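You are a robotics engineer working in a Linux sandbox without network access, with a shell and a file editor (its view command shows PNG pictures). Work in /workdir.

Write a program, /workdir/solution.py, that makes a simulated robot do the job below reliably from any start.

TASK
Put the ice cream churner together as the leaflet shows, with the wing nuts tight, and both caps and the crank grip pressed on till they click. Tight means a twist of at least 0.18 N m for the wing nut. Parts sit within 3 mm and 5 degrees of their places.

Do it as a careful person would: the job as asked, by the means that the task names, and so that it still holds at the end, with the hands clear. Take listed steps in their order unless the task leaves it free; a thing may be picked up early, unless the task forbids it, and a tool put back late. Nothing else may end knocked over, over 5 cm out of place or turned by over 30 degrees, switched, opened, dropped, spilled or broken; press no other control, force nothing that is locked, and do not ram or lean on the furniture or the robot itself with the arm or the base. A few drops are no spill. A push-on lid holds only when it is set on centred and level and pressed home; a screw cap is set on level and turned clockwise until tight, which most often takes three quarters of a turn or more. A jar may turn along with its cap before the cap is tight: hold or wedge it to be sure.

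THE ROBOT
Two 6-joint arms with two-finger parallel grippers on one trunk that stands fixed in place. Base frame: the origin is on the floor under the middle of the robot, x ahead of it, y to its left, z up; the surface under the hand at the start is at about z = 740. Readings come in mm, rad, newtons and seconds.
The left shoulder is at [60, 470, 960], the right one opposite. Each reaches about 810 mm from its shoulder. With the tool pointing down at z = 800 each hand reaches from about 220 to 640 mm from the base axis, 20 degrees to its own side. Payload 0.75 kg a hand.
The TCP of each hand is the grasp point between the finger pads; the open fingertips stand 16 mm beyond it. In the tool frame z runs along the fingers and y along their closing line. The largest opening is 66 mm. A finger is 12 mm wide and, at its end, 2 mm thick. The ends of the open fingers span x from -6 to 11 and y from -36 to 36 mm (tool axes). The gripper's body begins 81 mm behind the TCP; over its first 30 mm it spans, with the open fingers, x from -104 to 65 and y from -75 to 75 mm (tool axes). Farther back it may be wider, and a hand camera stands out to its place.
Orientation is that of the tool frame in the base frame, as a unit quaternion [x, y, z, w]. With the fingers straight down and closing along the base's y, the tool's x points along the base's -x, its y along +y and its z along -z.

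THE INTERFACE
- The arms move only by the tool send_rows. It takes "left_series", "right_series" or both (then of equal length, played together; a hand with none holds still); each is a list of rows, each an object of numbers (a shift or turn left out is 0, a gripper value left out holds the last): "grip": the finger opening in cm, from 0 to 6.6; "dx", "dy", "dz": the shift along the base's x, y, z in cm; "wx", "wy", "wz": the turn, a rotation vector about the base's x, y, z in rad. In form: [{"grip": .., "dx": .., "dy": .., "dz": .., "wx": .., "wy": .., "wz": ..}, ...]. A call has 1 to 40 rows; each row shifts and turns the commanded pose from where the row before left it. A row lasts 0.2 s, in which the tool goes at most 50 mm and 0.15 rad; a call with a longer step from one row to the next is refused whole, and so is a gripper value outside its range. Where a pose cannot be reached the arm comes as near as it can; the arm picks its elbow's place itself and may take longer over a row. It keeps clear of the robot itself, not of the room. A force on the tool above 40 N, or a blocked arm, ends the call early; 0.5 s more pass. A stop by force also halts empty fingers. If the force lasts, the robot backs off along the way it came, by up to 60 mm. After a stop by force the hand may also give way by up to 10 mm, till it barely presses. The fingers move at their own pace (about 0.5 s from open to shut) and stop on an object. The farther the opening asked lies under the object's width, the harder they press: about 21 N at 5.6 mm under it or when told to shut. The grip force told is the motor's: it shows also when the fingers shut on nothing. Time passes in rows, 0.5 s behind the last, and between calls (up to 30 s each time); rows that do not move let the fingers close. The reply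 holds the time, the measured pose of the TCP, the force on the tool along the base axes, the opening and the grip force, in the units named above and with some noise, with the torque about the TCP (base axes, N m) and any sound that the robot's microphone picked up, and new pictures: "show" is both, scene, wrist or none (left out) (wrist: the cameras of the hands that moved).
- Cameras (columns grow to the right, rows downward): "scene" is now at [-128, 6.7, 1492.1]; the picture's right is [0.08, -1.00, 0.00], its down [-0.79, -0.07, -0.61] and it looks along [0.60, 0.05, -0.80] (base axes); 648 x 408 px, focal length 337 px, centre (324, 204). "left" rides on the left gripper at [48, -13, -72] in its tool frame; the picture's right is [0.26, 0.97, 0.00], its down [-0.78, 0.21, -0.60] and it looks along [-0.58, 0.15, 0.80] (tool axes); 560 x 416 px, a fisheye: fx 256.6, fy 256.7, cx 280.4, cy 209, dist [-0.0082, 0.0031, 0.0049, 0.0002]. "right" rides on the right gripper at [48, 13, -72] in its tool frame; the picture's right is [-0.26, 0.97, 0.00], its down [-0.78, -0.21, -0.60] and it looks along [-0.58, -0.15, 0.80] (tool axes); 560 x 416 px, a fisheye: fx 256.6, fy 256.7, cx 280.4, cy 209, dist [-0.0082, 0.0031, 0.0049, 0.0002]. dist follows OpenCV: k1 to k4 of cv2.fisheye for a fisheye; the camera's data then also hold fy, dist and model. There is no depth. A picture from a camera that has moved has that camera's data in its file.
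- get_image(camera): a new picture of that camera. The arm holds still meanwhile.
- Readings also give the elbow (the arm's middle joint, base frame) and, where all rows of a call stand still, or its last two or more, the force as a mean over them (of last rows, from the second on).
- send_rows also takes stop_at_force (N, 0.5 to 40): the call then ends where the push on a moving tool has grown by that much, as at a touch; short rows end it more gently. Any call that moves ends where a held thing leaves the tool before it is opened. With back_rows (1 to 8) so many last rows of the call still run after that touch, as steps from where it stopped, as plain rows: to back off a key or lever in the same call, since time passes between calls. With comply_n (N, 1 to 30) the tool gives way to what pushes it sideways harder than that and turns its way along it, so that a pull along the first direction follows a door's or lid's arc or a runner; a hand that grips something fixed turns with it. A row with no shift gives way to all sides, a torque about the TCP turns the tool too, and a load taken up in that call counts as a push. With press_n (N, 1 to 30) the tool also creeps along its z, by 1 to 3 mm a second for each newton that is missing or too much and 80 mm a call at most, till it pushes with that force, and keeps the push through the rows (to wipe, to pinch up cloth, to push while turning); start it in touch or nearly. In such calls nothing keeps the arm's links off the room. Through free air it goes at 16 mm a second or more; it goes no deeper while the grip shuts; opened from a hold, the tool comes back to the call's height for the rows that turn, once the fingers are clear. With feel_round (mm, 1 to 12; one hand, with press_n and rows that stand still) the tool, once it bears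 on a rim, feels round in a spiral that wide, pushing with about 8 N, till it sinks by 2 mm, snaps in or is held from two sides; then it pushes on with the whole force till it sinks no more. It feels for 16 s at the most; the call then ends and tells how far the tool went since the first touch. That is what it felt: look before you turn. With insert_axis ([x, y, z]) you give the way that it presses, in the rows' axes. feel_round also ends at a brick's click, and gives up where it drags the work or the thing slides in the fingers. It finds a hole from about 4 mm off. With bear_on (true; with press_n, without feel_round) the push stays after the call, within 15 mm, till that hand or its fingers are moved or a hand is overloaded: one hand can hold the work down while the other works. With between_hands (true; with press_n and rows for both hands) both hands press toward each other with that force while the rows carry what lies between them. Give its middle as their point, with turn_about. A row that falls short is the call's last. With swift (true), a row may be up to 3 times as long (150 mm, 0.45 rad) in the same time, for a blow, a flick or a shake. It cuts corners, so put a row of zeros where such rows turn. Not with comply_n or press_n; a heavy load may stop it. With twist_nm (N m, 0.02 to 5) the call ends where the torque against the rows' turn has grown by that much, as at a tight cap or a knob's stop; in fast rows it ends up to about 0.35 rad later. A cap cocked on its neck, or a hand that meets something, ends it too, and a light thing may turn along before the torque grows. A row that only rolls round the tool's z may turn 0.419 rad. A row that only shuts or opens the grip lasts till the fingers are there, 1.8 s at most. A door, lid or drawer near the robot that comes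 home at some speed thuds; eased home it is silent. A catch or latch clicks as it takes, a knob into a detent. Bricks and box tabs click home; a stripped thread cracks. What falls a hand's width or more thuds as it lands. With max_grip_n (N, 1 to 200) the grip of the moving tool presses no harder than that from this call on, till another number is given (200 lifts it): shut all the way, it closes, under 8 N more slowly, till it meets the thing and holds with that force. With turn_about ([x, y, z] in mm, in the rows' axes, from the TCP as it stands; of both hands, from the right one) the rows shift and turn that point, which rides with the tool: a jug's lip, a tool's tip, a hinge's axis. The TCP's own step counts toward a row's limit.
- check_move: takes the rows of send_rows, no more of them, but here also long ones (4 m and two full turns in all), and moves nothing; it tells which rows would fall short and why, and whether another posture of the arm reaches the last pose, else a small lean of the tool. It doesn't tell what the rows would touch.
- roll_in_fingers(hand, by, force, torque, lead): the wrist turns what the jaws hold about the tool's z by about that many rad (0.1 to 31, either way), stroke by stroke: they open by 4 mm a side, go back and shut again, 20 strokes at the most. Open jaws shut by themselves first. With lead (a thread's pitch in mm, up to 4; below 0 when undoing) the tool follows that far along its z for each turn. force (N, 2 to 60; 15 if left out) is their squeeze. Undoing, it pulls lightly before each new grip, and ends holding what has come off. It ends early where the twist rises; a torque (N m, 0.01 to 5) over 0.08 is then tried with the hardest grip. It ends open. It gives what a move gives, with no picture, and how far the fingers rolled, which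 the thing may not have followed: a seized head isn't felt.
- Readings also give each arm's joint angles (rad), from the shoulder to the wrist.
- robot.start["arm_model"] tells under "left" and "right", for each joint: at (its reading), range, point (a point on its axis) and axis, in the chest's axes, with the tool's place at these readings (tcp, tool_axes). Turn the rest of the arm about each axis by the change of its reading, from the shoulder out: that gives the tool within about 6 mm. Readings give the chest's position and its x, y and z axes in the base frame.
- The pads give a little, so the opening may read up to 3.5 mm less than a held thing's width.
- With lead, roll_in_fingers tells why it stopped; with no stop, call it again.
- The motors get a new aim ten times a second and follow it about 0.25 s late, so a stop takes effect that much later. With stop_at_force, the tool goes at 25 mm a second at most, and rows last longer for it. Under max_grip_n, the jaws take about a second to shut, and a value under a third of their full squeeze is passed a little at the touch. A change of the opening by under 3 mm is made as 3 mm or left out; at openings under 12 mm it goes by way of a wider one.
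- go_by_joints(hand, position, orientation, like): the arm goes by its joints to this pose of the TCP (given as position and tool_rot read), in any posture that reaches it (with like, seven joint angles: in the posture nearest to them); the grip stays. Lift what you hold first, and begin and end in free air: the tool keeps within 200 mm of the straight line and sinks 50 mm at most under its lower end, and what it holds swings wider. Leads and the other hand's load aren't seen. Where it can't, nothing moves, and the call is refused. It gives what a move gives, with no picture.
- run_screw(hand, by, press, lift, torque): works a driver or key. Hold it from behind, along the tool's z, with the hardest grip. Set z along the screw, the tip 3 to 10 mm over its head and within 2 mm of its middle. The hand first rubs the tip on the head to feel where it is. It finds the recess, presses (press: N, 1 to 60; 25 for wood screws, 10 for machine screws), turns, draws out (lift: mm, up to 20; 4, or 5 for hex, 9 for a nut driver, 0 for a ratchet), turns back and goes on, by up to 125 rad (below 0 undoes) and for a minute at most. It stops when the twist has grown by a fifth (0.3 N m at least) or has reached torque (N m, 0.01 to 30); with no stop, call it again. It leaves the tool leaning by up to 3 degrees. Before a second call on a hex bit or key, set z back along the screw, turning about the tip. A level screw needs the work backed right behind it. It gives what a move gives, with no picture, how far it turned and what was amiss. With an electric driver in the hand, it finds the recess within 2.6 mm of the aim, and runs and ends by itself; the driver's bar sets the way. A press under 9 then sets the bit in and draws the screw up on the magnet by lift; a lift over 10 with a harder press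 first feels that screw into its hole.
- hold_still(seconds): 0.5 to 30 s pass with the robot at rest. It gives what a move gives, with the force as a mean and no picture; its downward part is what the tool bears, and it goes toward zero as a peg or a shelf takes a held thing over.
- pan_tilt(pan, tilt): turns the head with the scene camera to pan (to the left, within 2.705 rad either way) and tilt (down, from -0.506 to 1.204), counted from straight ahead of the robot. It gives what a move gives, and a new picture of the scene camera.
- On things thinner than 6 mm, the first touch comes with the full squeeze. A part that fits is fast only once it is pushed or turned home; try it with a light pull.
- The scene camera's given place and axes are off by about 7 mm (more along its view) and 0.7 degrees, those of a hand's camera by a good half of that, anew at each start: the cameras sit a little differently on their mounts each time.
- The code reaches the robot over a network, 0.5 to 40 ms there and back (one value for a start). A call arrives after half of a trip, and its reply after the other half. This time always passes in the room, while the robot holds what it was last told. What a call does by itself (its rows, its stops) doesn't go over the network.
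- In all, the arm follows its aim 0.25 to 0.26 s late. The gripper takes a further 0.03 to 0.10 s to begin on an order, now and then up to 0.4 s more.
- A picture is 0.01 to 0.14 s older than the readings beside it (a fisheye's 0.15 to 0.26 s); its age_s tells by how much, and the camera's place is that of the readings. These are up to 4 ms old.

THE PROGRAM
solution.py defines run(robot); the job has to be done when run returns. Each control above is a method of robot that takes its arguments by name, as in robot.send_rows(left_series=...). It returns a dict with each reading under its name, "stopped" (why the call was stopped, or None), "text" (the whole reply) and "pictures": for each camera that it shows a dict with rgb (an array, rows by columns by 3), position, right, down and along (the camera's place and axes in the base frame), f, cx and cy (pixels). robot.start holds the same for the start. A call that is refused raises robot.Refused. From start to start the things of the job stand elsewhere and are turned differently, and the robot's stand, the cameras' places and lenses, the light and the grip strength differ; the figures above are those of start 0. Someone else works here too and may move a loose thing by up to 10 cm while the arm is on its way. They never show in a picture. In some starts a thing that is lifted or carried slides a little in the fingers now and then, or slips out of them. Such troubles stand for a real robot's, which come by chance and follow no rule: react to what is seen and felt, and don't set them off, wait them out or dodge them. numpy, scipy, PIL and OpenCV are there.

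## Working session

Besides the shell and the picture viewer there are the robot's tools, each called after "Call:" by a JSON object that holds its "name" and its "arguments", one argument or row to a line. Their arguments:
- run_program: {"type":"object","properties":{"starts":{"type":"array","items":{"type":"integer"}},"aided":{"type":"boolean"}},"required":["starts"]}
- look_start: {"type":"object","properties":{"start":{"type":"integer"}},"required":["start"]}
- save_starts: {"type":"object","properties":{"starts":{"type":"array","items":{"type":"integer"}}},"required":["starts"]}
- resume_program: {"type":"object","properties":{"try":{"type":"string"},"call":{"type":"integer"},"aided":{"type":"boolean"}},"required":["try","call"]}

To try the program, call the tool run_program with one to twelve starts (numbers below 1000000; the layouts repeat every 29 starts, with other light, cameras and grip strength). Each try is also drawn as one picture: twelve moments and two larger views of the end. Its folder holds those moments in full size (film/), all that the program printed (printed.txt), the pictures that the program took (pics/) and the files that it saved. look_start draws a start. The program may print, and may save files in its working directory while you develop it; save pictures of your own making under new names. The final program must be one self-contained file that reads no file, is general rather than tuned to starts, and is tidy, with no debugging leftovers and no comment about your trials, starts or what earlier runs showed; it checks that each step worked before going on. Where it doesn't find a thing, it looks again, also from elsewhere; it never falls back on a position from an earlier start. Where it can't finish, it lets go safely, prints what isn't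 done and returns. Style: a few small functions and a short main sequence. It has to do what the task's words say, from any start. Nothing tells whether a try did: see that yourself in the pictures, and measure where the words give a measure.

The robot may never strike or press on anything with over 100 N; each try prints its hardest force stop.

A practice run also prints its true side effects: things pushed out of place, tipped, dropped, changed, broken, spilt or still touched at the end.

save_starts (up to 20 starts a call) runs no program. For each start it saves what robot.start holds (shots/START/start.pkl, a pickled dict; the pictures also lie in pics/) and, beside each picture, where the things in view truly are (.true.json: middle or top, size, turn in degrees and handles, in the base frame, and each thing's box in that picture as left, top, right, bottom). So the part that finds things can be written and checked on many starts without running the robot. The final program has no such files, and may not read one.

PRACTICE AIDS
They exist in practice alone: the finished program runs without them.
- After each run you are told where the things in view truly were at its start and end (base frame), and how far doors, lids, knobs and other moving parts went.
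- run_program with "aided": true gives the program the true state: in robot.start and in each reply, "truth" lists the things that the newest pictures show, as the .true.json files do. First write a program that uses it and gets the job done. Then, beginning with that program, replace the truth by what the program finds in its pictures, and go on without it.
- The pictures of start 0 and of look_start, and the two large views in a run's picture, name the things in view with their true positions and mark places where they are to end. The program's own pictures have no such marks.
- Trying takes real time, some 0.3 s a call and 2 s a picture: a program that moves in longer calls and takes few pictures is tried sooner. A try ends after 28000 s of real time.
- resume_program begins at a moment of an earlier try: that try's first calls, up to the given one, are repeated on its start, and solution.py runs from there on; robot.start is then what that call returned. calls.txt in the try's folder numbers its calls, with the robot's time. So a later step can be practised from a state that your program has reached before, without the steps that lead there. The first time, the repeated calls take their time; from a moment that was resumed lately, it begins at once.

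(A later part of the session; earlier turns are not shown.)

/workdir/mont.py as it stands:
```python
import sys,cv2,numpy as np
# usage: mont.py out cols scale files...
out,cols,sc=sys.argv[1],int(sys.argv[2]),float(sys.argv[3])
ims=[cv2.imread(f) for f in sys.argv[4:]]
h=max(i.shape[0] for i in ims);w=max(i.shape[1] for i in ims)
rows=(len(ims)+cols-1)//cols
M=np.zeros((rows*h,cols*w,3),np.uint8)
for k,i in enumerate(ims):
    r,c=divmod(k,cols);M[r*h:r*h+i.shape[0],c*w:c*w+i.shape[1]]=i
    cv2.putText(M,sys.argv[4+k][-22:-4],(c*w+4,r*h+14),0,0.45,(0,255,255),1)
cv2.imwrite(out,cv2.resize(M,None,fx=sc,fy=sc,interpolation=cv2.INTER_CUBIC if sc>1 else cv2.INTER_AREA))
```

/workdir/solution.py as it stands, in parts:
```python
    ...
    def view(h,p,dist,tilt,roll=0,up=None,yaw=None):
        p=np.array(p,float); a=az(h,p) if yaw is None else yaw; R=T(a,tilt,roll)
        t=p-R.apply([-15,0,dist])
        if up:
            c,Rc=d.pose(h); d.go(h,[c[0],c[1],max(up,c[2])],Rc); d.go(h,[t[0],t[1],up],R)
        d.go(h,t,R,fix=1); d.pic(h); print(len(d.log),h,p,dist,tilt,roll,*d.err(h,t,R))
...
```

View /workdir/tmp/b.png

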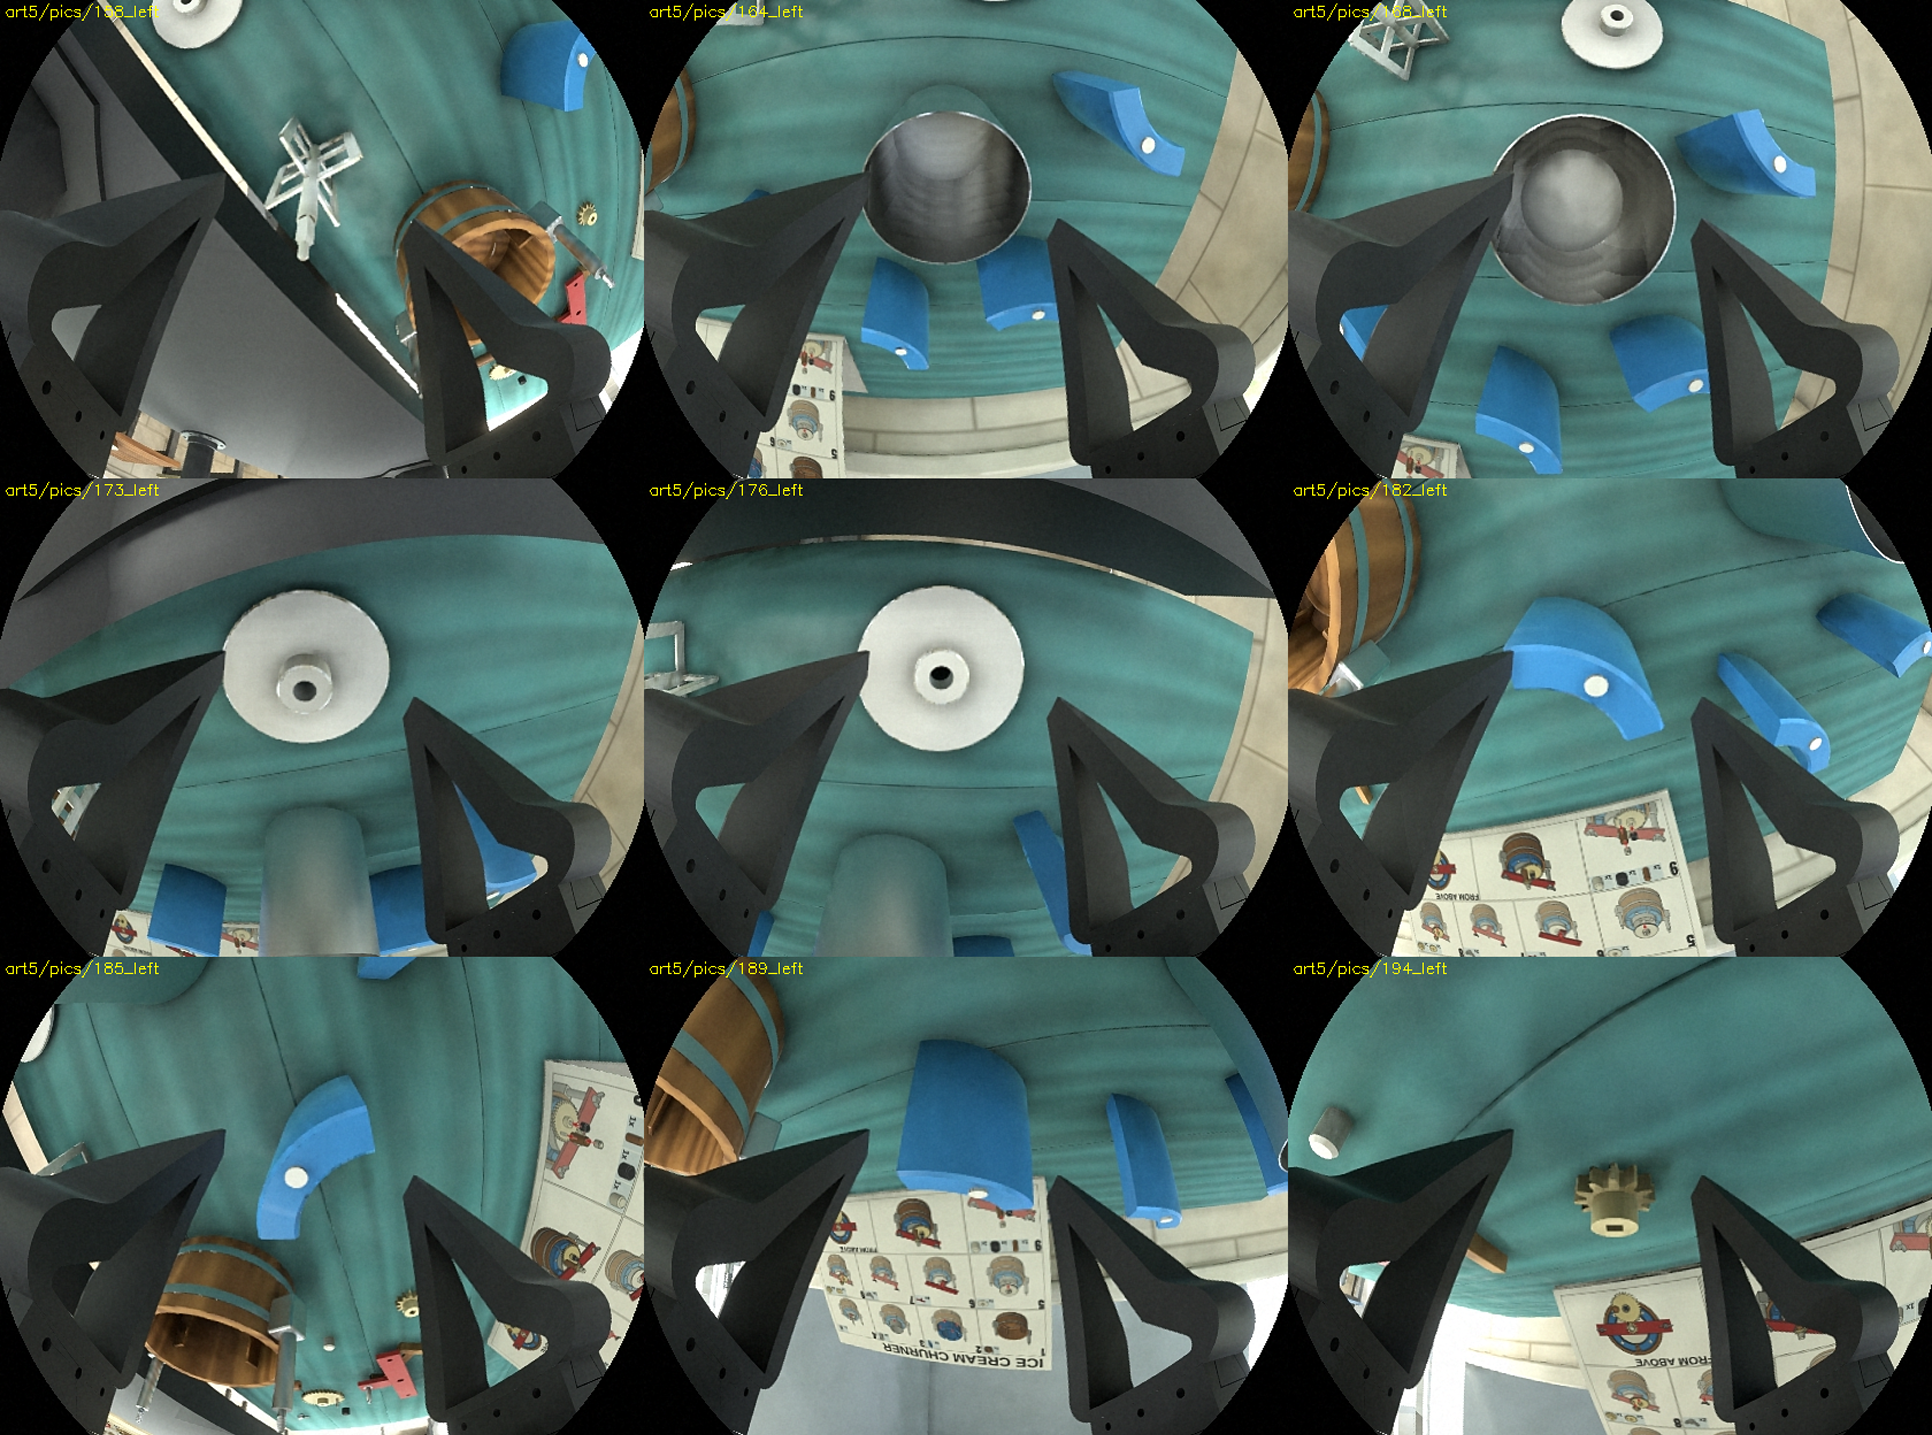

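View /workdir/tmp/a.png

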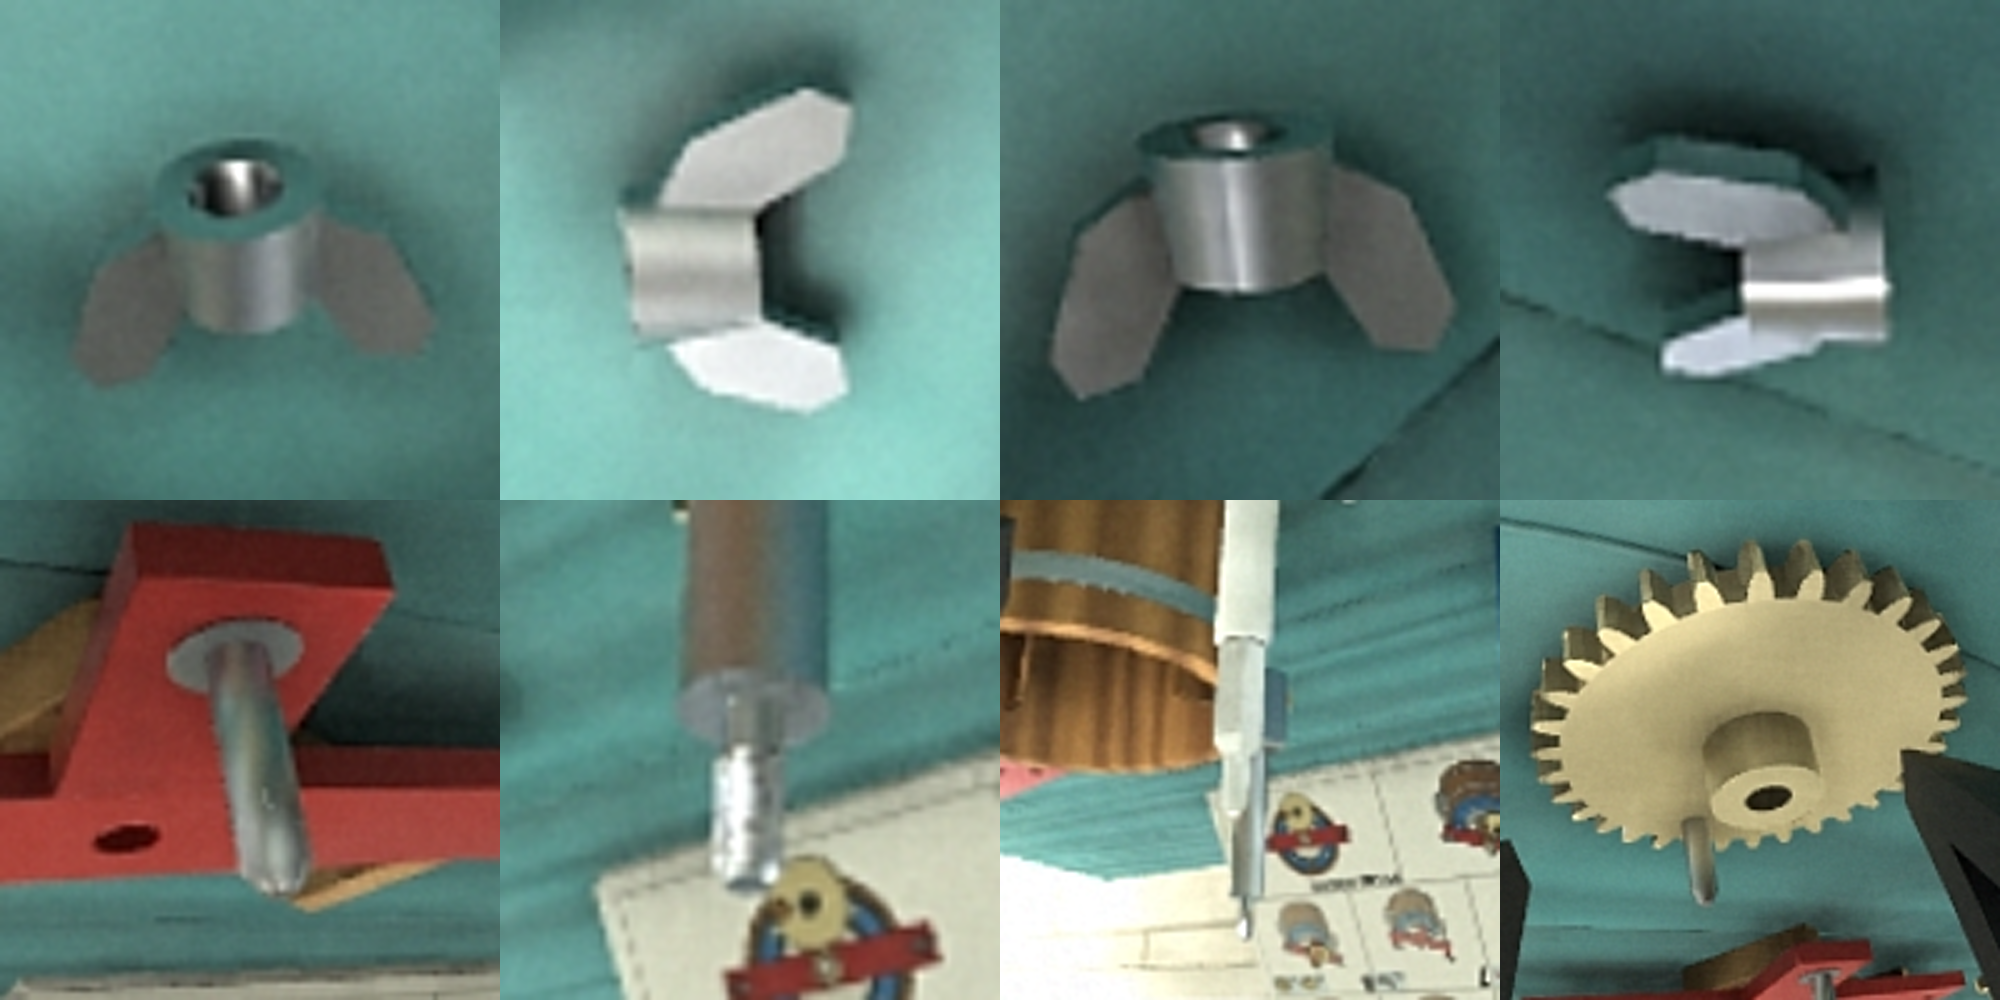

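```bash
cd /workdir
mkdir -p src; cat > src/geom.py <<'E'
import cv2
import numpy as np
from scipy.spatial.transform import Rotation

X, Y, Z = np.eye(3)
TABLE = 740.0


# ---------------------------------------------------------------- geometry

def unit(v):
    return v / np.maximum(np.linalg.norm(v, axis=-1, keepdims=True), 1e-9)


def norm(v):
    return float(np.linalg.norm(v))


def wrap(angle, period=2 * np.pi):
    return (angle + period / 2) % period - period / 2


def frame(at=(0, 0, 0), turn=(0, 0, 0)):
    """A pose (4 by 4) from a place and a rotation vector or matrix."""
    pose = np.eye(4)
    turn = np.asarray(turn, float)
    pose[:3, :3] = turn if turn.ndim == 2 else cv2.Rodrigues(turn)[0]
    pose[:3, 3] = at
    return pose


def turned(axis, angle):
    return frame(turn=axis * angle)


def inv(pose):
    return frame(-pose[:3, :3].T @ pose[:3, 3], pose[:3, :3].T)


def apply(pose, points):
    return np.asarray(points, float) @ pose[:3, :3].T + pose[:3, 3]


def rotvec(pose):
    return Rotation.from_matrix(pose[:3, :3]).as_rotvec()


def yaw_of(pose):
    return np.arctan2(pose[1, 0], pose[0, 0])


def lean_of(pose):
    return np.arccos(np.clip(pose[2, 2], -1, 1))


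def upright(x, y, yaw=0.0, z=TABLE):
    return frame((x, y, z), Z * yaw)


def nudged(pose, step):
    """The pose shifted by step[:3] and turned about its own origin by step[3:]."""
    return frame(pose[:3, 3] + step[:3], frame(turn=step[3:])[:3, :3] @ pose[:3, :3])


def gap(a, b):
    """The step that nudges pose a onto pose b."""
    return np.r_[b[:3, 3] - a[:3, 3], rotvec(b @ inv(a))]


def polar(radius, angles):
    return np.stack([radius * np.cos(angles), radius * np.sin(angles)], -1)


def circle(radius, count=32, at=(0, 0)):
    return polar(radius, np.arange(count) * 2 * np.pi / count) + at
E
cat > src/shapes.py <<'E'
from geom import *


# ---------------------------------------------------------------- shapes

class Solid:
    """An outline that is either swept along z or spun about z, with its edges."""

    CELL = 0.25

    def __init__(self, outline, heights=None, place=np.eye(4), hollow=False):
        self.outline, self.heights, self.place = np.array(outline, float), heights, place
        self.hollow, self.raster = hollow, None
        side = unit(np.roll(self.outline, -1, 0) - self.outline)
        normals = side[:, ::-1] * (1, -1)
        ends, faces, sharp = self.swept(normals) if heights else self.spun(normals)
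        self.ends, self.faces, self.sharp = apply(place, ends), faces @ place[:3, :3].T, sharp

    def swept(self, normals):
        low, high = (np.c_[self.outline, np.full(len(normals), z)] for z in self.heights)
        out = np.c_[normals, np.zeros(len(normals))]
        before, up = np.roll(out, 1, 0), np.tile(Z, (len(out), 1))
        ends = [(high, np.roll(high, -1, 0)), (low, np.roll(low, -1, 0)), (low, high)]
        faces = [(out, up), (out, -up), (out, before)]
        sharp = np.r_[np.ones(2 * len(out), bool), (out * before).sum(1) < 0.85]
        keep = len(out) if self.heights[0] == self.heights[1] else None
        return (np.concatenate(ends, 1).swapaxes(0, 1)[:keep],
                np.concatenate([(up, up)] if keep else faces, 1).swapaxes(0, 1), sharp[:keep])

    def spun(self, normals, count=48):
        angles = np.arange(count) * 2 * np.pi / count
        half = np.pi / count

        def ring(point, shift=0.0):
            return np.c_[polar(point[0], angles + shift), np.full(count, point[1])]

        ends, faces, sharp = [], [], []
        for i, (a, b) in enumerate(zip(self.outline, np.roll(self.outline, -1, 0))):
            if a[0] > 0:
                ends.append((ring(a), ring(a, 2 * half)))
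                faces.append((ring(normals[i], half), ring(normals[i - 1], half)))
                sharp += [normals[i] @ normals[i - 1] < 0.85] * count
            if a[0] + b[0] > 0 and abs(normals[i, 0]) > 0.1:
                ends.append((ring(a), ring(b)))
                faces.append((ring(normals[i], half), ring(normals[i], -half)))
                sharp += [False] * count
        return (np.concatenate(ends, 1).swapaxes(0, 1), np.concatenate(faces, 1).swapaxes(0, 1),
                np.array(sharp))

    def holds(self, points):
        """Which of the points lie inside."""
        corner = self.outline.min(0) - 1
        if self.raster is None:
            cells = np.round((self.outline - corner) / self.CELL).astype(np.int32)
            self.raster = cv2.fillPoly(np.zeros(cells.max(0)[::-1] + 3, np.uint8), [cells], 1) > 0
        p = apply(inv(self.place), points)
        flat = p[..., :2] if self.heights else np.stack([np.hypot(p[..., 0], p[..., 1]), p[..., 2]], -1)
        cell = np.clip((flat - corner) / self.CELL + 0.5, 0, np.array(self.raster.shape[::-1]) - 1).astype(int)
        inside = self.raster[cell[..., 1], cell[..., 0]]
        if self.heights:
            inside &= (p[..., 2] > self.heights[0]) & (p[..., 2] < self.heights[1])
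        return inside

    def blocks(self, points, eye):
        """Which of the points it hides from the eye."""
        low, high = self.ends.min((0, 1)), self.ends.max((0, 1))
        rays = unit(eye - points) + 1e-9
        a, b = (low - points) / rays, (high - points) / rays
        near, far = np.maximum(np.minimum(a, b).max(1), 1.5), np.maximum(a, b).min(1)
        hit = far > near
        if hit.any():
            steps = np.linspace(near[hit], far[hit], int(np.clip((far - near).max() / 1.0, 8, 120)))
            hit[hit] = self.holds(points[hit] + steps[..., None] * rays[hit]).any(0)
        return hit


def spun(*profile, at=(0, 0)):
    """A turned piece from (radius, height) corners, outside upward first."""
    return Solid(profile, place=frame((*at, 0)))


def rod(radius, low, high, at=(0, 0), tip=0.0):
    top = [(radius, high - tip), (radius - tip, high)] if tip else [(radius, high)]
    return spun((0, low), (radius, low), *top, (0, high), at=at)


def box(x0, x1, y0, y1, z0, z1, place=np.eye(4)):
    return Solid([(x0, y0), (x1, y0), (x1, y1), (x0, y1)], (z0, z1), place)


def mark(outline, z):
    """A line on an upward face, such as the rim of a hole."""
    return Solid(outline, (z, z))


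class Shape:
    """Solids that make up one thing, with points strewn along their edges."""

    def __init__(self, *solids, spacing=1.5):
        self.solids = solids
        self.ends, faces, sharp = (np.concatenate([getattr(s, key) for s in solids])
                                   for key in ("ends", "faces", "sharp"))
        lengths = np.linalg.norm(self.ends[:, 1] - self.ends[:, 0], axis=1)
        counts = np.ceil(lengths / spacing).astype(int)
        self.edge = edge = np.repeat(np.arange(len(counts)), counts)
        self.share = (np.arange(len(edge)) - (np.cumsum(counts) - counts)[edge] + 0.5) / counts[edge]
        along = (self.ends[:, 1] - self.ends[:, 0])[edge]
        self.points = self.ends[edge, 0] + along * self.share[:, None]
        self.pieces = along / counts[edge, None]
        self.faces, self.sharp = faces[edge], sharp[edge]

    def blocks(self, points, eye):
        hidden = np.zeros(len(points), bool)
        for solid in self.solids:
            hidden[~hidden] = solid.blocks(points[~hidden], eye)
        return hidden

    def showing(self, eye):
        """The indices of the edge points that face the eye."""
        facing = np.einsum("nkj,nj->nk", self.faces, eye - self.points) > 0
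        return np.flatnonzero(np.where(self.sharp, facing.any(1), facing[:, 0] != facing[:, 1]))
E
cat > src/view.py <<'E'
from shapes import *


# ---------------------------------------------------------------- pictures

class View:
    """One picture, with its lens and the pose of its camera."""

    def __init__(self, picture, pose=None):
        self.rgb = picture["rgb"]
        self.focal = np.array([picture["f"], picture.get("fy", picture["f"])])
        self.centre = np.array([picture["cx"], picture["cy"]]) - 0.5
        self.dist = picture.get("dist")
        axes = Rotation.from_matrix(np.array([picture[k] for k in ("right", "down", "along")]).T)
        self.pose = frame(picture["position"], axes.as_matrix()) if pose is None else pose
        self.tone = cv2.GaussianBlur(np.sqrt(self.rgb.astype(np.float32) + 8), (0, 0), 0.6)
        self.clear = np.ones(self.rgb.shape[:2], np.uint8)
        if self.dist is not None:
            self.clear = cv2.circle(self.clear * 0, tuple(self.centre.astype(int)), 272, 1, -1)

    def bend(self, angle):
        return angle * (1 + sum(k * angle ** (2 * i + 2) for i, k in enumerate(self.dist)))

    def pixels(self, points):
        p = apply(inv(self.pose), points)
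        if self.dist is None:
            return p[..., :2] / np.maximum(p[..., 2:], 1e-3) * self.focal + self.centre
        side = np.maximum(np.hypot(p[..., :1], p[..., 1:2]), 1e-9)
        return p[..., :2] / side * self.bend(np.arctan2(side, p[..., 2:])) * self.focal + self.centre

    def rays(self, pixels):
        p = (np.asarray(pixels, float) - self.centre) / self.focal
        side = np.maximum(np.linalg.norm(p, axis=-1, keepdims=True), 1e-9)
        angle = np.arctan(side) if self.dist is None else side * side / self.bend(side)
        return np.concatenate([p / side * np.sin(angle), np.cos(angle)], -1) @ self.pose[:3, :3].T

    def on_level(self, pixels, z):
        """Where these pixels meet the level plane at height z."""
        rays = self.rays(pixels)
        return self.pose[:3, 3] + rays * (z - self.pose[2, 3]) / np.minimum(rays[..., 2:], -0.02)


def sample(image, pixels):
    spots = np.float32(pixels).reshape(-1, pixels.shape[-2], 2)
    values = cv2.remap(image, spots, None, cv2.INTER_LINEAR, borderMode=cv2.BORDER_CONSTANT)
    return values.reshape(pixels.shape[:-1] + image.shape[2:])


def visible_edges(view, shape, pose, others=(), most=500):
    """The indices of the edge points of a posed shape that the view shows."""
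    eye = apply(inv(pose), view.pose[:3, 3])
    index = shape.showing(eye)
    index = index[sample(view.clear, view.pixels(apply(pose, shape.points[index]))) > 0] if len(index) else index
    index = index[::1 + len(index) // (2 * most)]
    index = index[~shape.blocks(shape.points[index], eye)]
    for other, place in others:
        there = inv(place) @ pose
        index = index[~other.blocks(apply(there, shape.points[index]), apply(there, eye))]
    return index[::1 + len(index) // most]


def across(view, points, pieces):
    """Pixels of edge points, the directions across their edges and the pixel lengths they stand for."""
    pixels = view.pixels(points)
    along = view.pixels(points + pieces) - pixels
    return pixels, unit(along)[:, ::-1] * (1, -1), np.linalg.norm(along, axis=1)


def contrast(view, pixels, normals, reach, step=0.5):
    """How sharply the picture changes across each edge, at offsets from -reach to reach."""
    offsets = np.arange(-reach - step, reach + 1.5 * step, step)
    line = pixels[:, None] + normals[:, None] * offsets[:, None]
    side = normals[:, None, ::-1] * (1, -1)
    tones = sum(sample(view.tone, line + side * s) for s in (-1.2, 0, 1.2)) / 3
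    slope = np.linalg.norm(tones[:, 2:] - tones[:, :-2], axis=2) / (2 * step)
    return offsets[1:-1], slope * (sample(view.clear, line[:, 1:-1]) > 0)
E
cat > calib.py <<'E'
"""dev: fit model parameters and poses over several pictures"""
import sys; sys.path.insert(0,'/workdir/src')
from view import *
import json, pickle
from scipy.optimize import least_squares
np.set_printoptions(precision=2,suppress=True,linewidth=170)
def load(f):
    c=json.load(open(f+'.json')); c['rgb']=cv2.imread(f+'.png')[...,::-1].copy(); v=View(c); v.name=f
    return v
def mask_dark(v):
    g=v.rgb.astype(int); m=((g.max(2)<85)&(g.max(2)-g.min(2)<14)).astype(np.uint8)
    m=cv2.morphologyEx(m,cv2.MORPH_OPEN,np.ones((3,3)))
    n,l=cv2.connectedComponents(m); keep=np.isin(l,[i for i in set(l[330:,:].ravel()) if i])
    v.clear[cv2.dilate(keep.astype(np.uint8),np.ones((7,7)))>0]=0
def draw(v,items,scale=3,crop=True,pad=15,size=None):
    pts=[v.pixels(apply(p,s.points[visible_edges(v,s,p,[o for o in items if o[0] is not s],3000)])) for s,p in items]
    A=np.concatenate(pts)
    if crop and len(A):
        c=(A.min(0)+A.max(0))/2; r=(A.max(0)-A.min(0)).max()/2+pad; lo=c-r
        size=size or int(2*r*scale); scale=size/(2*r); wh=(size,size)
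    else: lo=np.zeros(2); wh=(int(v.rgb.shape[1]*scale),int(v.rgb.shape[0]*scale))
    M=np.array([[scale,0,-lo[0]*scale],[0,scale,-lo[1]*scale]])
    im=cv2.warpAffine(v.rgb[...,::-1].copy(),M,wh,flags=cv2.INTER_CUBIC)
    for P,col in zip(pts,[(255,0,255),(0,255,255),(0,255,0),(255,255,0),(0,0,255)]*5):
        for p in P: cv2.circle(im,tuple(np.round((p-lo)*scale*16).astype(int)),14,col,-1,cv2.LINE_AA,4)
    return im
def sheet(ims,out='tmp/a.png',cols=3):
    h=max(i.shape[0] for i in ims);w=max(i.shape[1] for i in ims)
    M=np.zeros(((len(ims)+cols-1)//cols*h,cols*w,3),np.uint8)
    for k,i in enumerate(ims):
        r,c=divmod(k,cols);M[r*h:r*h+i.shape[0],c*w:c*w+i.shape[1]]=i
    cv2.imwrite('/workdir/'+out,M)
def matches(v,shape,pose,reach,most=900):
    idx=visible_edges(v,shape,pose,(),most)
    px,n,l=across(v,apply(pose,shape.points[idx]),shape.pieces[idx]@pose[:3,:3].T)
    off,g=contrast(v,px,n,reach+1,0.25)
    peak=(g[:,1:-1]>g[:,:-2])&(g[:,1:-1]>=g[:,2:])&(g[:,1:-1]>0.15)
    sc=peak*np.minimum(g[:,1:-1],1.0)**.7*np.exp(-0.5*(off[1:-1]/(reach*.6))**2)
    k=sc.argmax(1)+1; ok=sc.max(1)>0.03; i=np.arange(len(k))
    a,b,c=g[i,k-1],g[i,k],g[i,k+1]; d=off[k]+0.25*0.5*(a-c)/np.minimum(a-2*b+c,-1e-6)
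    return idx[ok],(px+n*d[:,None])[ok],n[ok],np.sqrt(np.minimum(b,1.0))[ok]
def bundle(build,par,free,views,poses,reaches=(8,5,3,2,1.5,1.5),prior=(30,30,30,.1,.1,.1),psig=3.):
    par=dict(par); poses=list(poses); p0=list(poses); prior=np.array(prior)
    for reach in reaches:
        sh=build(**par); M=[matches(v,sh,p,reach) for v,p in zip(views,poses)]
        D=[]
        for k in free:
            s2=build(**{**par,k:par[k]+1e-2}); D.append((s2.ends-sh.ends)/1e-2)
        D=np.array(D).reshape(len(free),*sh.ends.shape)
        def res(x):
            E=sh.ends+np.tensordot(x[:len(free)],D,1); out=[]
            for j,(v,p,(idx,t,n,w)) in enumerate(zip(views,poses,M)):
                e=sh.edge[idx]; P=E[e,0]+(E[e,1]-E[e,0])*sh.share[idx,None]
                q=nudged(p,x[len(free)+6*j:][:6])
                out.append(((v.pixels(apply(q,P))-t)*n).sum(1)*w); out.append(gap(p0[j],q)/prior)
            return np.concatenate(out+[x[:len(free)]/psig])
        r=least_squares(res,np.zeros(len(free)+6*len(views)),loss='cauchy',f_scale=reach/4,x_scale='jac',max_nfev=12)
        for i,k in enumerate(free): par[k]+=r.x[i]
        poses=[nudged(p,r.x[len(free)+6*j:][:6]) for j,p in enumerate(poses)]
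    print('med res',np.median(np.abs(r.fun)),{k:round(float(par[k]),2) for k in free})
    return par,poses
E
cat > t1.py <<'E'
from calib import *
def tub(Ro=78,Ri=71,H=85,F=8,Rr=44,pr=8,ph=146,sr=3,L=90,rin=52,rh=60,rt=1.5,bz0=55,bz1=80,bw=11,bo=100,b1=15,b2=24,b3=60,b4=69):
    S=[spun((0,0),(Ro,0),(Ro,H),(Ri,H),(Ri,F),(0,F)),spun((Rr-1,F),(Rr,F),(Rr,F+4),(Rr-1,F+4))]
    for k in range(4): S.append(box(rin,Ri,-rt,rt,F,rh,turned(Z,k*np.pi/2)))
    for s in(1,-1): S+=[rod(pr,bz1,ph,(s*L,0)),rod(sr,ph,166,(s*L,0)),box(Ro,bo,-bw,bw,bz0,bz1,turned(Z,(1-s)*np.pi/2))]
    return Shape(*S,spacing=2.5)
if __name__=='__main__':
    V=[load(f'runs/008_start5/pics/{n}_left') for n in(118,121,126,129,135,140)]
    for v in V: mask_dark(v)
    P=upright(325,117,np.radians(-166))
    sheet([draw(v,[(tub(),P)],size=640) for v in V])
E
python3 t1.py
```

```text
(no output)
```

View /workdir/tmp/a.png

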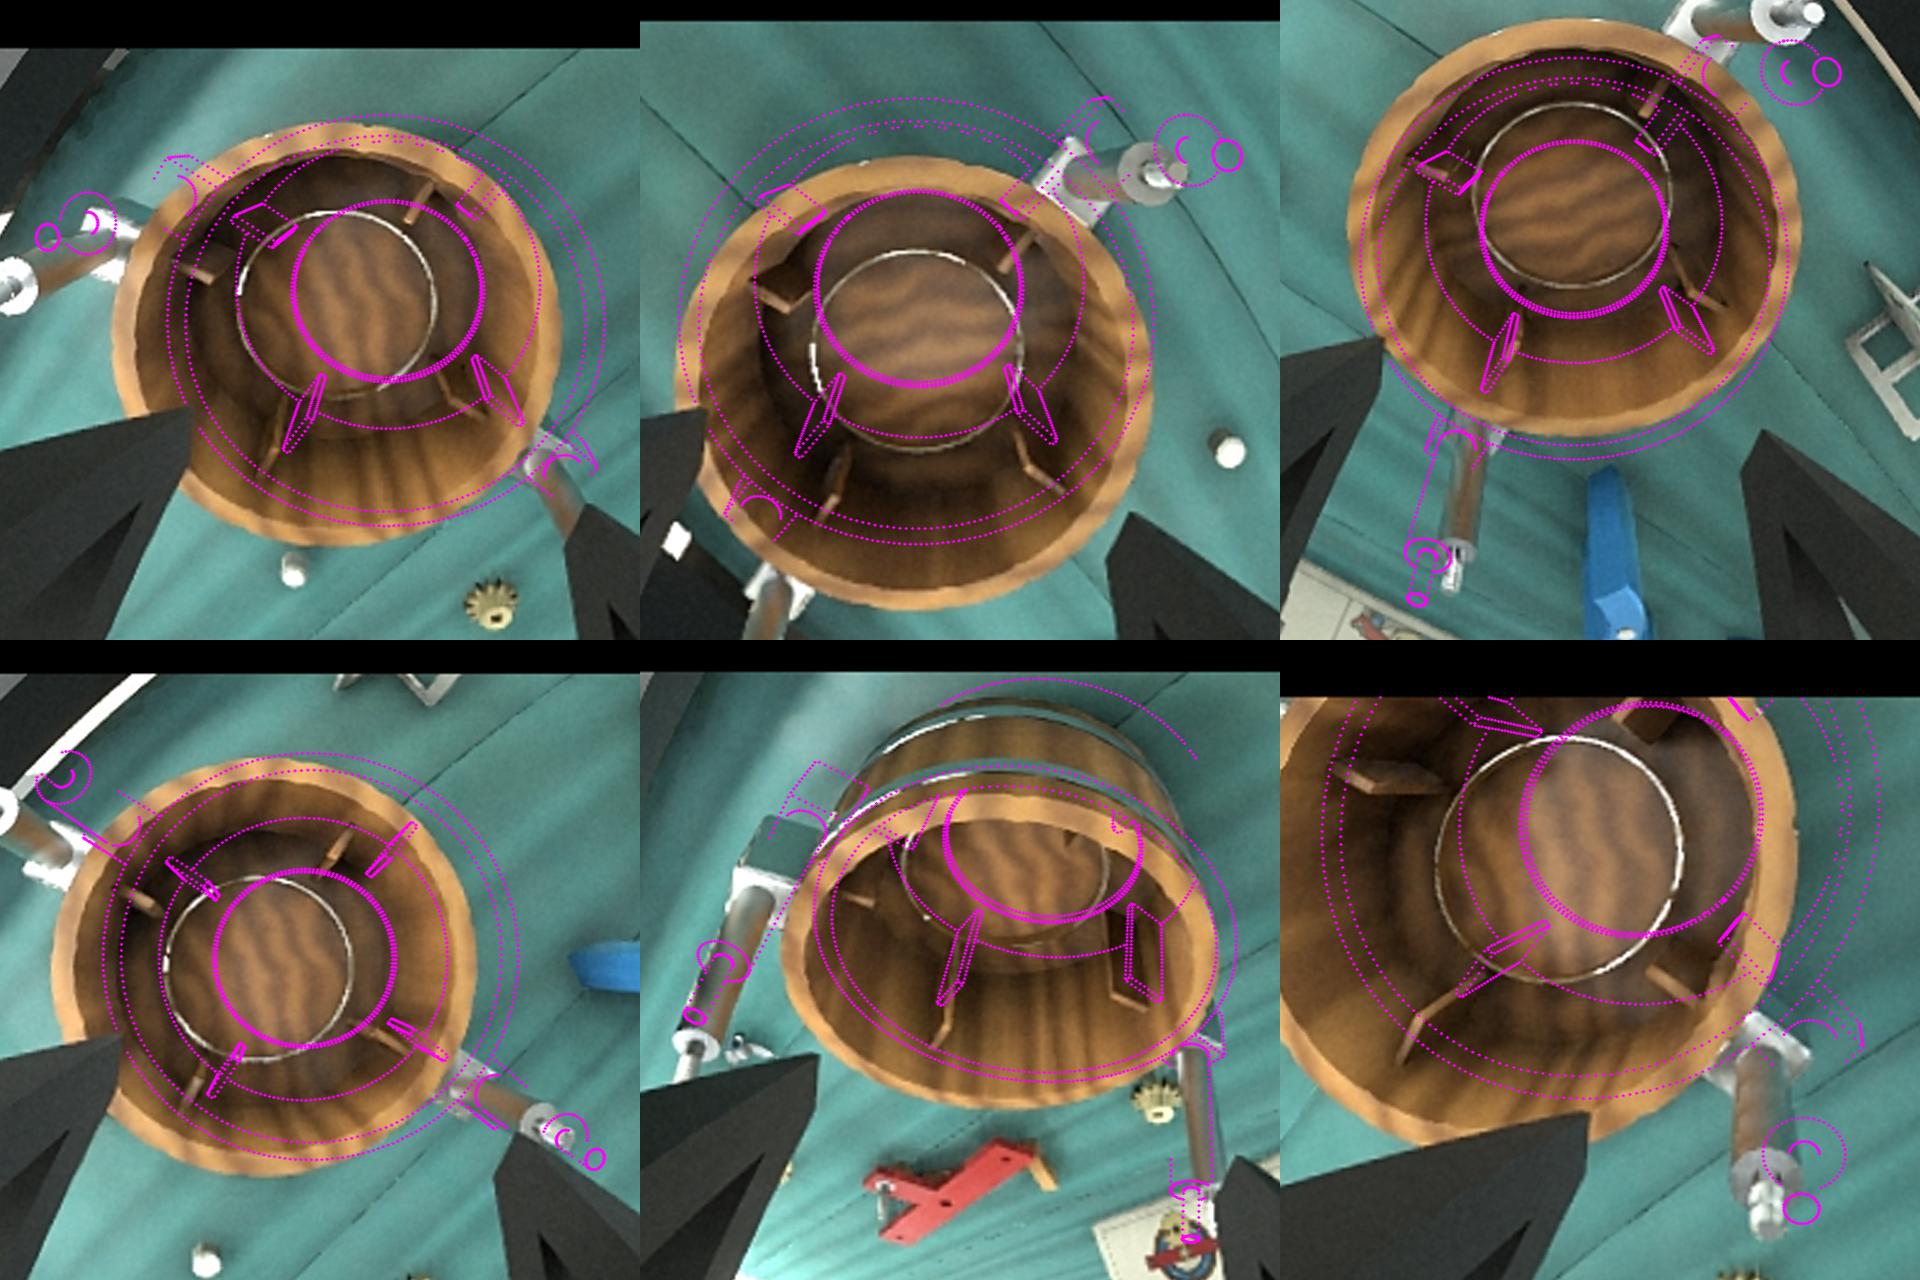

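```bash
cd /workdir; cat > src/fit.py <<'E'
from view import *


# ---------------------------------------------------------------- fitting shapes to pictures

BINS = 8


def edge_maps(view):
    """Edge strength by direction, at the blurs 4, 2 and 1 px."""
    if not hasattr(view, "maps"):
        gx, gy = (cv2.Sobel(view.tone, -1, i, 1 - i) / 8 for i in (1, 0))
        xx, xy, yy = (gx * gx).sum(2), (gx * gy).sum(2), (gy * gy).sum(2)
        strength = np.sqrt(xx + yy) + 1e-6
        layers = []
        for c, s in polar(1, np.arange(BINS) * np.pi / BINS):
            aligned = np.float32((c * c * xx + 2 * c * s * xy + s * s * yy) / strength ** 2) ** 4
            layers.append(aligned * strength ** 2 / (strength ** 2 + 0.15) * view.clear)
        sharp = np.stack(layers, -1)
        view.maps = {1: sharp - 0.5 * cv2.blur(sharp, (9, 9))}
        for blur in (2, 4):
            wide = cv2.dilate(view.maps[1], np.ones((blur + 1, blur + 1)))
            view.maps[blur] = cv2.GaussianBlur(wide, (0, 0), blur * 0.6)
    return view.maps


class Trace:
    """The visible edge points of a posed shape, and how their pixels move with the pose."""

    def __init__(self, view, shape, pose, others=(), most=400):
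        self.view, self.index = view, visible_edges(view, shape, pose, others, most)
        self.local, self.pieces = shape.points[self.index], shape.pieces[self.index]
        self.move_to(pose)

    def move_to(self, pose):
        points = apply(pose, self.local)
        self.pixels, self.normals, lengths = across(self.view, points, self.pieces @ pose[:3, :3].T)
        self.weights = np.minimum(lengths, 2 * np.median(lengths) if len(lengths) else 1)
        self.weights /= self.weights.sum() + 1e-9
        arms = points - pose[:3, 3]
        shifts = np.array([np.broadcast_to(e, arms.shape) for e in (X, Y, Z)] + [np.cross(e, arms) for e in (X, Y, Z)])
        self.motion = (self.view.pixels(points + 1e-3 * shifts) - self.pixels) / 1e-3
        self.slopes = np.einsum("knj,nj->nk", self.motion, self.normals)

    def scores(self, steps, blur):
        """How well the edges lie on the picture's after each of these steps."""
        maps = edge_maps(self.view)[blur]
        spots = np.float32(steps) @ np.float32(self.motion.reshape(6, -1)) + np.float32(self.pixels.ravel() + 0.5)
        columns = np.clip(spots[:, 0::2], 0, maps.shape[1] - 1).astype(np.int32)
        rows = np.clip(spots[:, 1::2], 0, maps.shape[0] - 1).astype(np.int32)
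        bins = np.round(np.arctan2(self.normals[:, 1], self.normals[:, 0]) * BINS / np.pi).astype(np.int32) % BINS
        return maps.take((rows * maps.shape[1] + columns) * BINS + bins) @ np.float32(self.weights)

    def misfits(self, reach):
        """For each point the offset of the nearest good edge, and the trust in it."""
        offsets, slope = contrast(self.view, self.pixels, self.normals, reach + 1)
        a, b, c = slope[:, :-2], slope[:, 1:-1], slope[:, 2:]
        places = offsets[1:-1] + 0.25 * (a - c) / np.minimum(a - 2 * b + c, -1e-6)
        trust = ((b > a) & (b >= c)) * b ** 2 / (b ** 2 + 0.1) / (1 + (2 * places / reach) ** 2) ** 2
        best = np.arange(len(trust)), trust.argmax(1)
        return places[best], trust[best]


def search(traces, spread, offset, rng):
    """The step within the spread that lays the edges best, by a population that narrows down."""
    stiffness = sum((t.slopes @ spread).T * t.weights @ (t.slopes @ spread) for t in traces) / len(traces)
    reach = np.sqrt(np.trace(stiffness))
    crowd = rng.standard_normal((int(np.clip(reach * 250, 600, 4000)), spread.shape[1])) * 1.2 - offset
    crowd[0] = 0
    for blur, jitter in ((4, 2.5), (4, 1.5), (2, 1.2), (2, 0.8), (1, 0.6), (1, 0.3))[0 if reach > 4 else 2:]:
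        merit = sum(t.scores(crowd @ spread.T, blur) for t in traces) * 100 - ((crowd + offset) ** 2).sum(1) / 2
        best = crowd[np.argsort(-merit)[:len(crowd) // 12]]
        shape = np.linalg.cholesky(np.linalg.inv(stiffness / jitter ** 2 + 4 * np.eye(len(stiffness))))
        crowd = np.r_[best, np.repeat(best, 10, 0) + rng.standard_normal((10 * len(best), len(shape))) @ shape.T]
    return crowd[0]


class Fit:
    """The pose of a shape as one or more views show it.

    The spread says how far the guess may be off: six deviations, or the columns of a matrix.
    """

    def __init__(self, views, shape, guess, spread, others=(), wide=True):
        views = views if isinstance(views, list) else [views]
        spread = np.diag(spread)[:, np.array(spread) > 0] if np.ndim(spread) == 1 else spread
        self.pose, self.score, self.seen, self.known = guess, 0.0, 0, np.zeros((6, 6))
        offset, rng = np.zeros(spread.shape[1]), np.random.default_rng(0)
        for reaches in ((), (), (2.5, 2), (1.5, 1.2, 1.2))[0 if wide else 2:]:
            traces = [t for t in (Trace(v, shape, self.pose, others) for v in views) if len(t.index) > 11]
            if not traces:
                return
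            if not reaches:
                offset = offset + search(traces, spread, offset, rng)
                self.pose = nudged(guess, spread @ offset)
            for reach in reaches:
                offset = offset + self.refine(traces, spread, offset, reach)
                self.pose = nudged(guess, spread @ offset)
                for trace in traces:
                    trace.move_to(self.pose)
        self.score = np.mean([t.misfits(2.0)[1] @ t.weights for t in traces])
        self.seen, self.strain = sum(len(t.index) for t in traces), norm(offset)

    def refine(self, traces, spread, offset, reach):
        self.known, pull = np.zeros((6, 6)), np.zeros(6)
        for trace in traces:
            misfit, trust = trace.misfits(reach)
            weighted = trace.slopes.T * trust * trace.weights * 300
            self.known += weighted @ trace.slopes
            pull += weighted @ misfit
        return np.linalg.solve(spread.T @ self.known @ spread + np.eye(len(offset)), spread.T @ pull - offset)


def camera_spread(view, pose, shift, swing):
    """The spread of a thing's seeming pose when the camera's own is unsure."""
    arm = pose[:3, 3] - view.pose[:3, 3]
    return np.array([np.r_[e * shift, 0, 0, 0] for e in (X, Y, Z)]
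                    + [np.r_[np.cross(e, arm), e] * swing for e in (X, Y, Z)]).T
E
sed -i 's/^from view import \*/from fit import */' calib.py
cat > t1.py <<'E'
from calib import *
import time
def tub(Ro=78,Ri=70,H=90,F=8,Rr=44,rh0=4,pr=7,ph=146,sr=3,L=91,rin=52,rh=60,rt=1.5,bz0=55,bz1=80,bw=11,bo=100,b1=15,b2=24,b3=60,b4=69,bt=.6):
    S=[spun((0,0),(Ro,0),(Ro,b1),(Ro+bt,b1),(Ro+bt,b2),(Ro,b2),(Ro,b3),(Ro+bt,b3),(Ro+bt,b4),(Ro,b4),(Ro,H),(Ri,H),(Ri,F),(0,F)),spun((Rr-1,F),(Rr,F),(Rr,F+rh0),(Rr-1,F+rh0))]
    for k in range(4): S.append(box(rin,Ri,-rt,rt,F,rh,turned(Z,k*np.pi/2)))
    for s in(1,-1): S+=[rod(pr,bz1,ph,(s*L,0)),rod(sr,ph,166,(s*L,0)),box(Ro,bo,-bw,bw,bz0,bz1,turned(Z,(1-s)*np.pi/2))]
    return Shape(*S,spacing=2.5)
if __name__=='__main__':
    V=[load(f'runs/008_start5/pics/{n}_left') for n in(118,121,126,129,135,140,144,149,185)]
    for v in V: mask_dark(v)
    P=upright(325,117,np.radians(-166)); S=tub(); Ps=[]
    for v in V:
        t=time.time(); f=Fit(v,S,P,camera_spread(v,P,6,.05)); Ps.append(f.pose)
        print(time.time()-t,f.score,gap(P,f.pose)*[1,1,1,57.3,57.3,57.3])
    import inspect
    par={k:p.default for k,p in inspect.signature(tub).parameters.items()}
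    par,Ps=bundle(tub,par,[k for k in par if k not in('bo','bt')],V,Ps,reaches=(5,4,3,2,1.5,1.5))
    S=tub(**par)
    sheet([draw(v,[(S,p)],size=640) for v,p in zip(V,Ps)])
E
python3 t1.py
```

```text
0.3311328887939453 0.5527797454534017 [-11.1  -22.01   3.38  -4.76   2.42   6.07]
0.22977709770202637 0.5552837370864717 [-15.86 -21.74   5.04  -4.49   3.36   5.65]
0.15077853202819824 0.5058331064164201 [-11.35 -13.63   1.41  -2.86   2.14   4.97]
0.17432355880737305 0.6339789436038715 [-10.59 -21.02   0.27  -3.51   1.84   5.2 ]
0.2556953430175781 0.45098946994904876 [ -5.81 -16.55   8.07  -4.92   3.84   3.16]
0.15866827964782715 0.5029398815535715 [ -3.49 -31.69   8.51  -6.04   2.41   4.77]
0.17383432388305664 0.4365594483095794 [ -0.71 -20.04  17.85  -4.72   1.07   1.86]
0.17352056503295898 0.4492300290442422 [ 14.17 -10.78  11.1   -4.37   1.74   5.92]
0.22521376609802246 0.4260162992836608 [ 17.07 -33.29  19.5   -5.1    0.11   5.52]
med res 0.2975414996962605 {'Ro': 79.0, 'Ri': 70.12, 'H': 88.55, 'F': 6.78, 'Rr': 45.59, 'rh0': 0.29, 'pr': 6.86, 'ph': 148.37, 'sr': 2.29, 'L': 90.61, 'rin': 51.32, 'rh': 66.78, 'rt': 1.74, 'bz0': 58.26, 'bz1': 84.54, 'bw': 11.01, 'b1': 12.78, 'b2': 22.93, 'b3': 63.92, 'b4': 63.96}
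```

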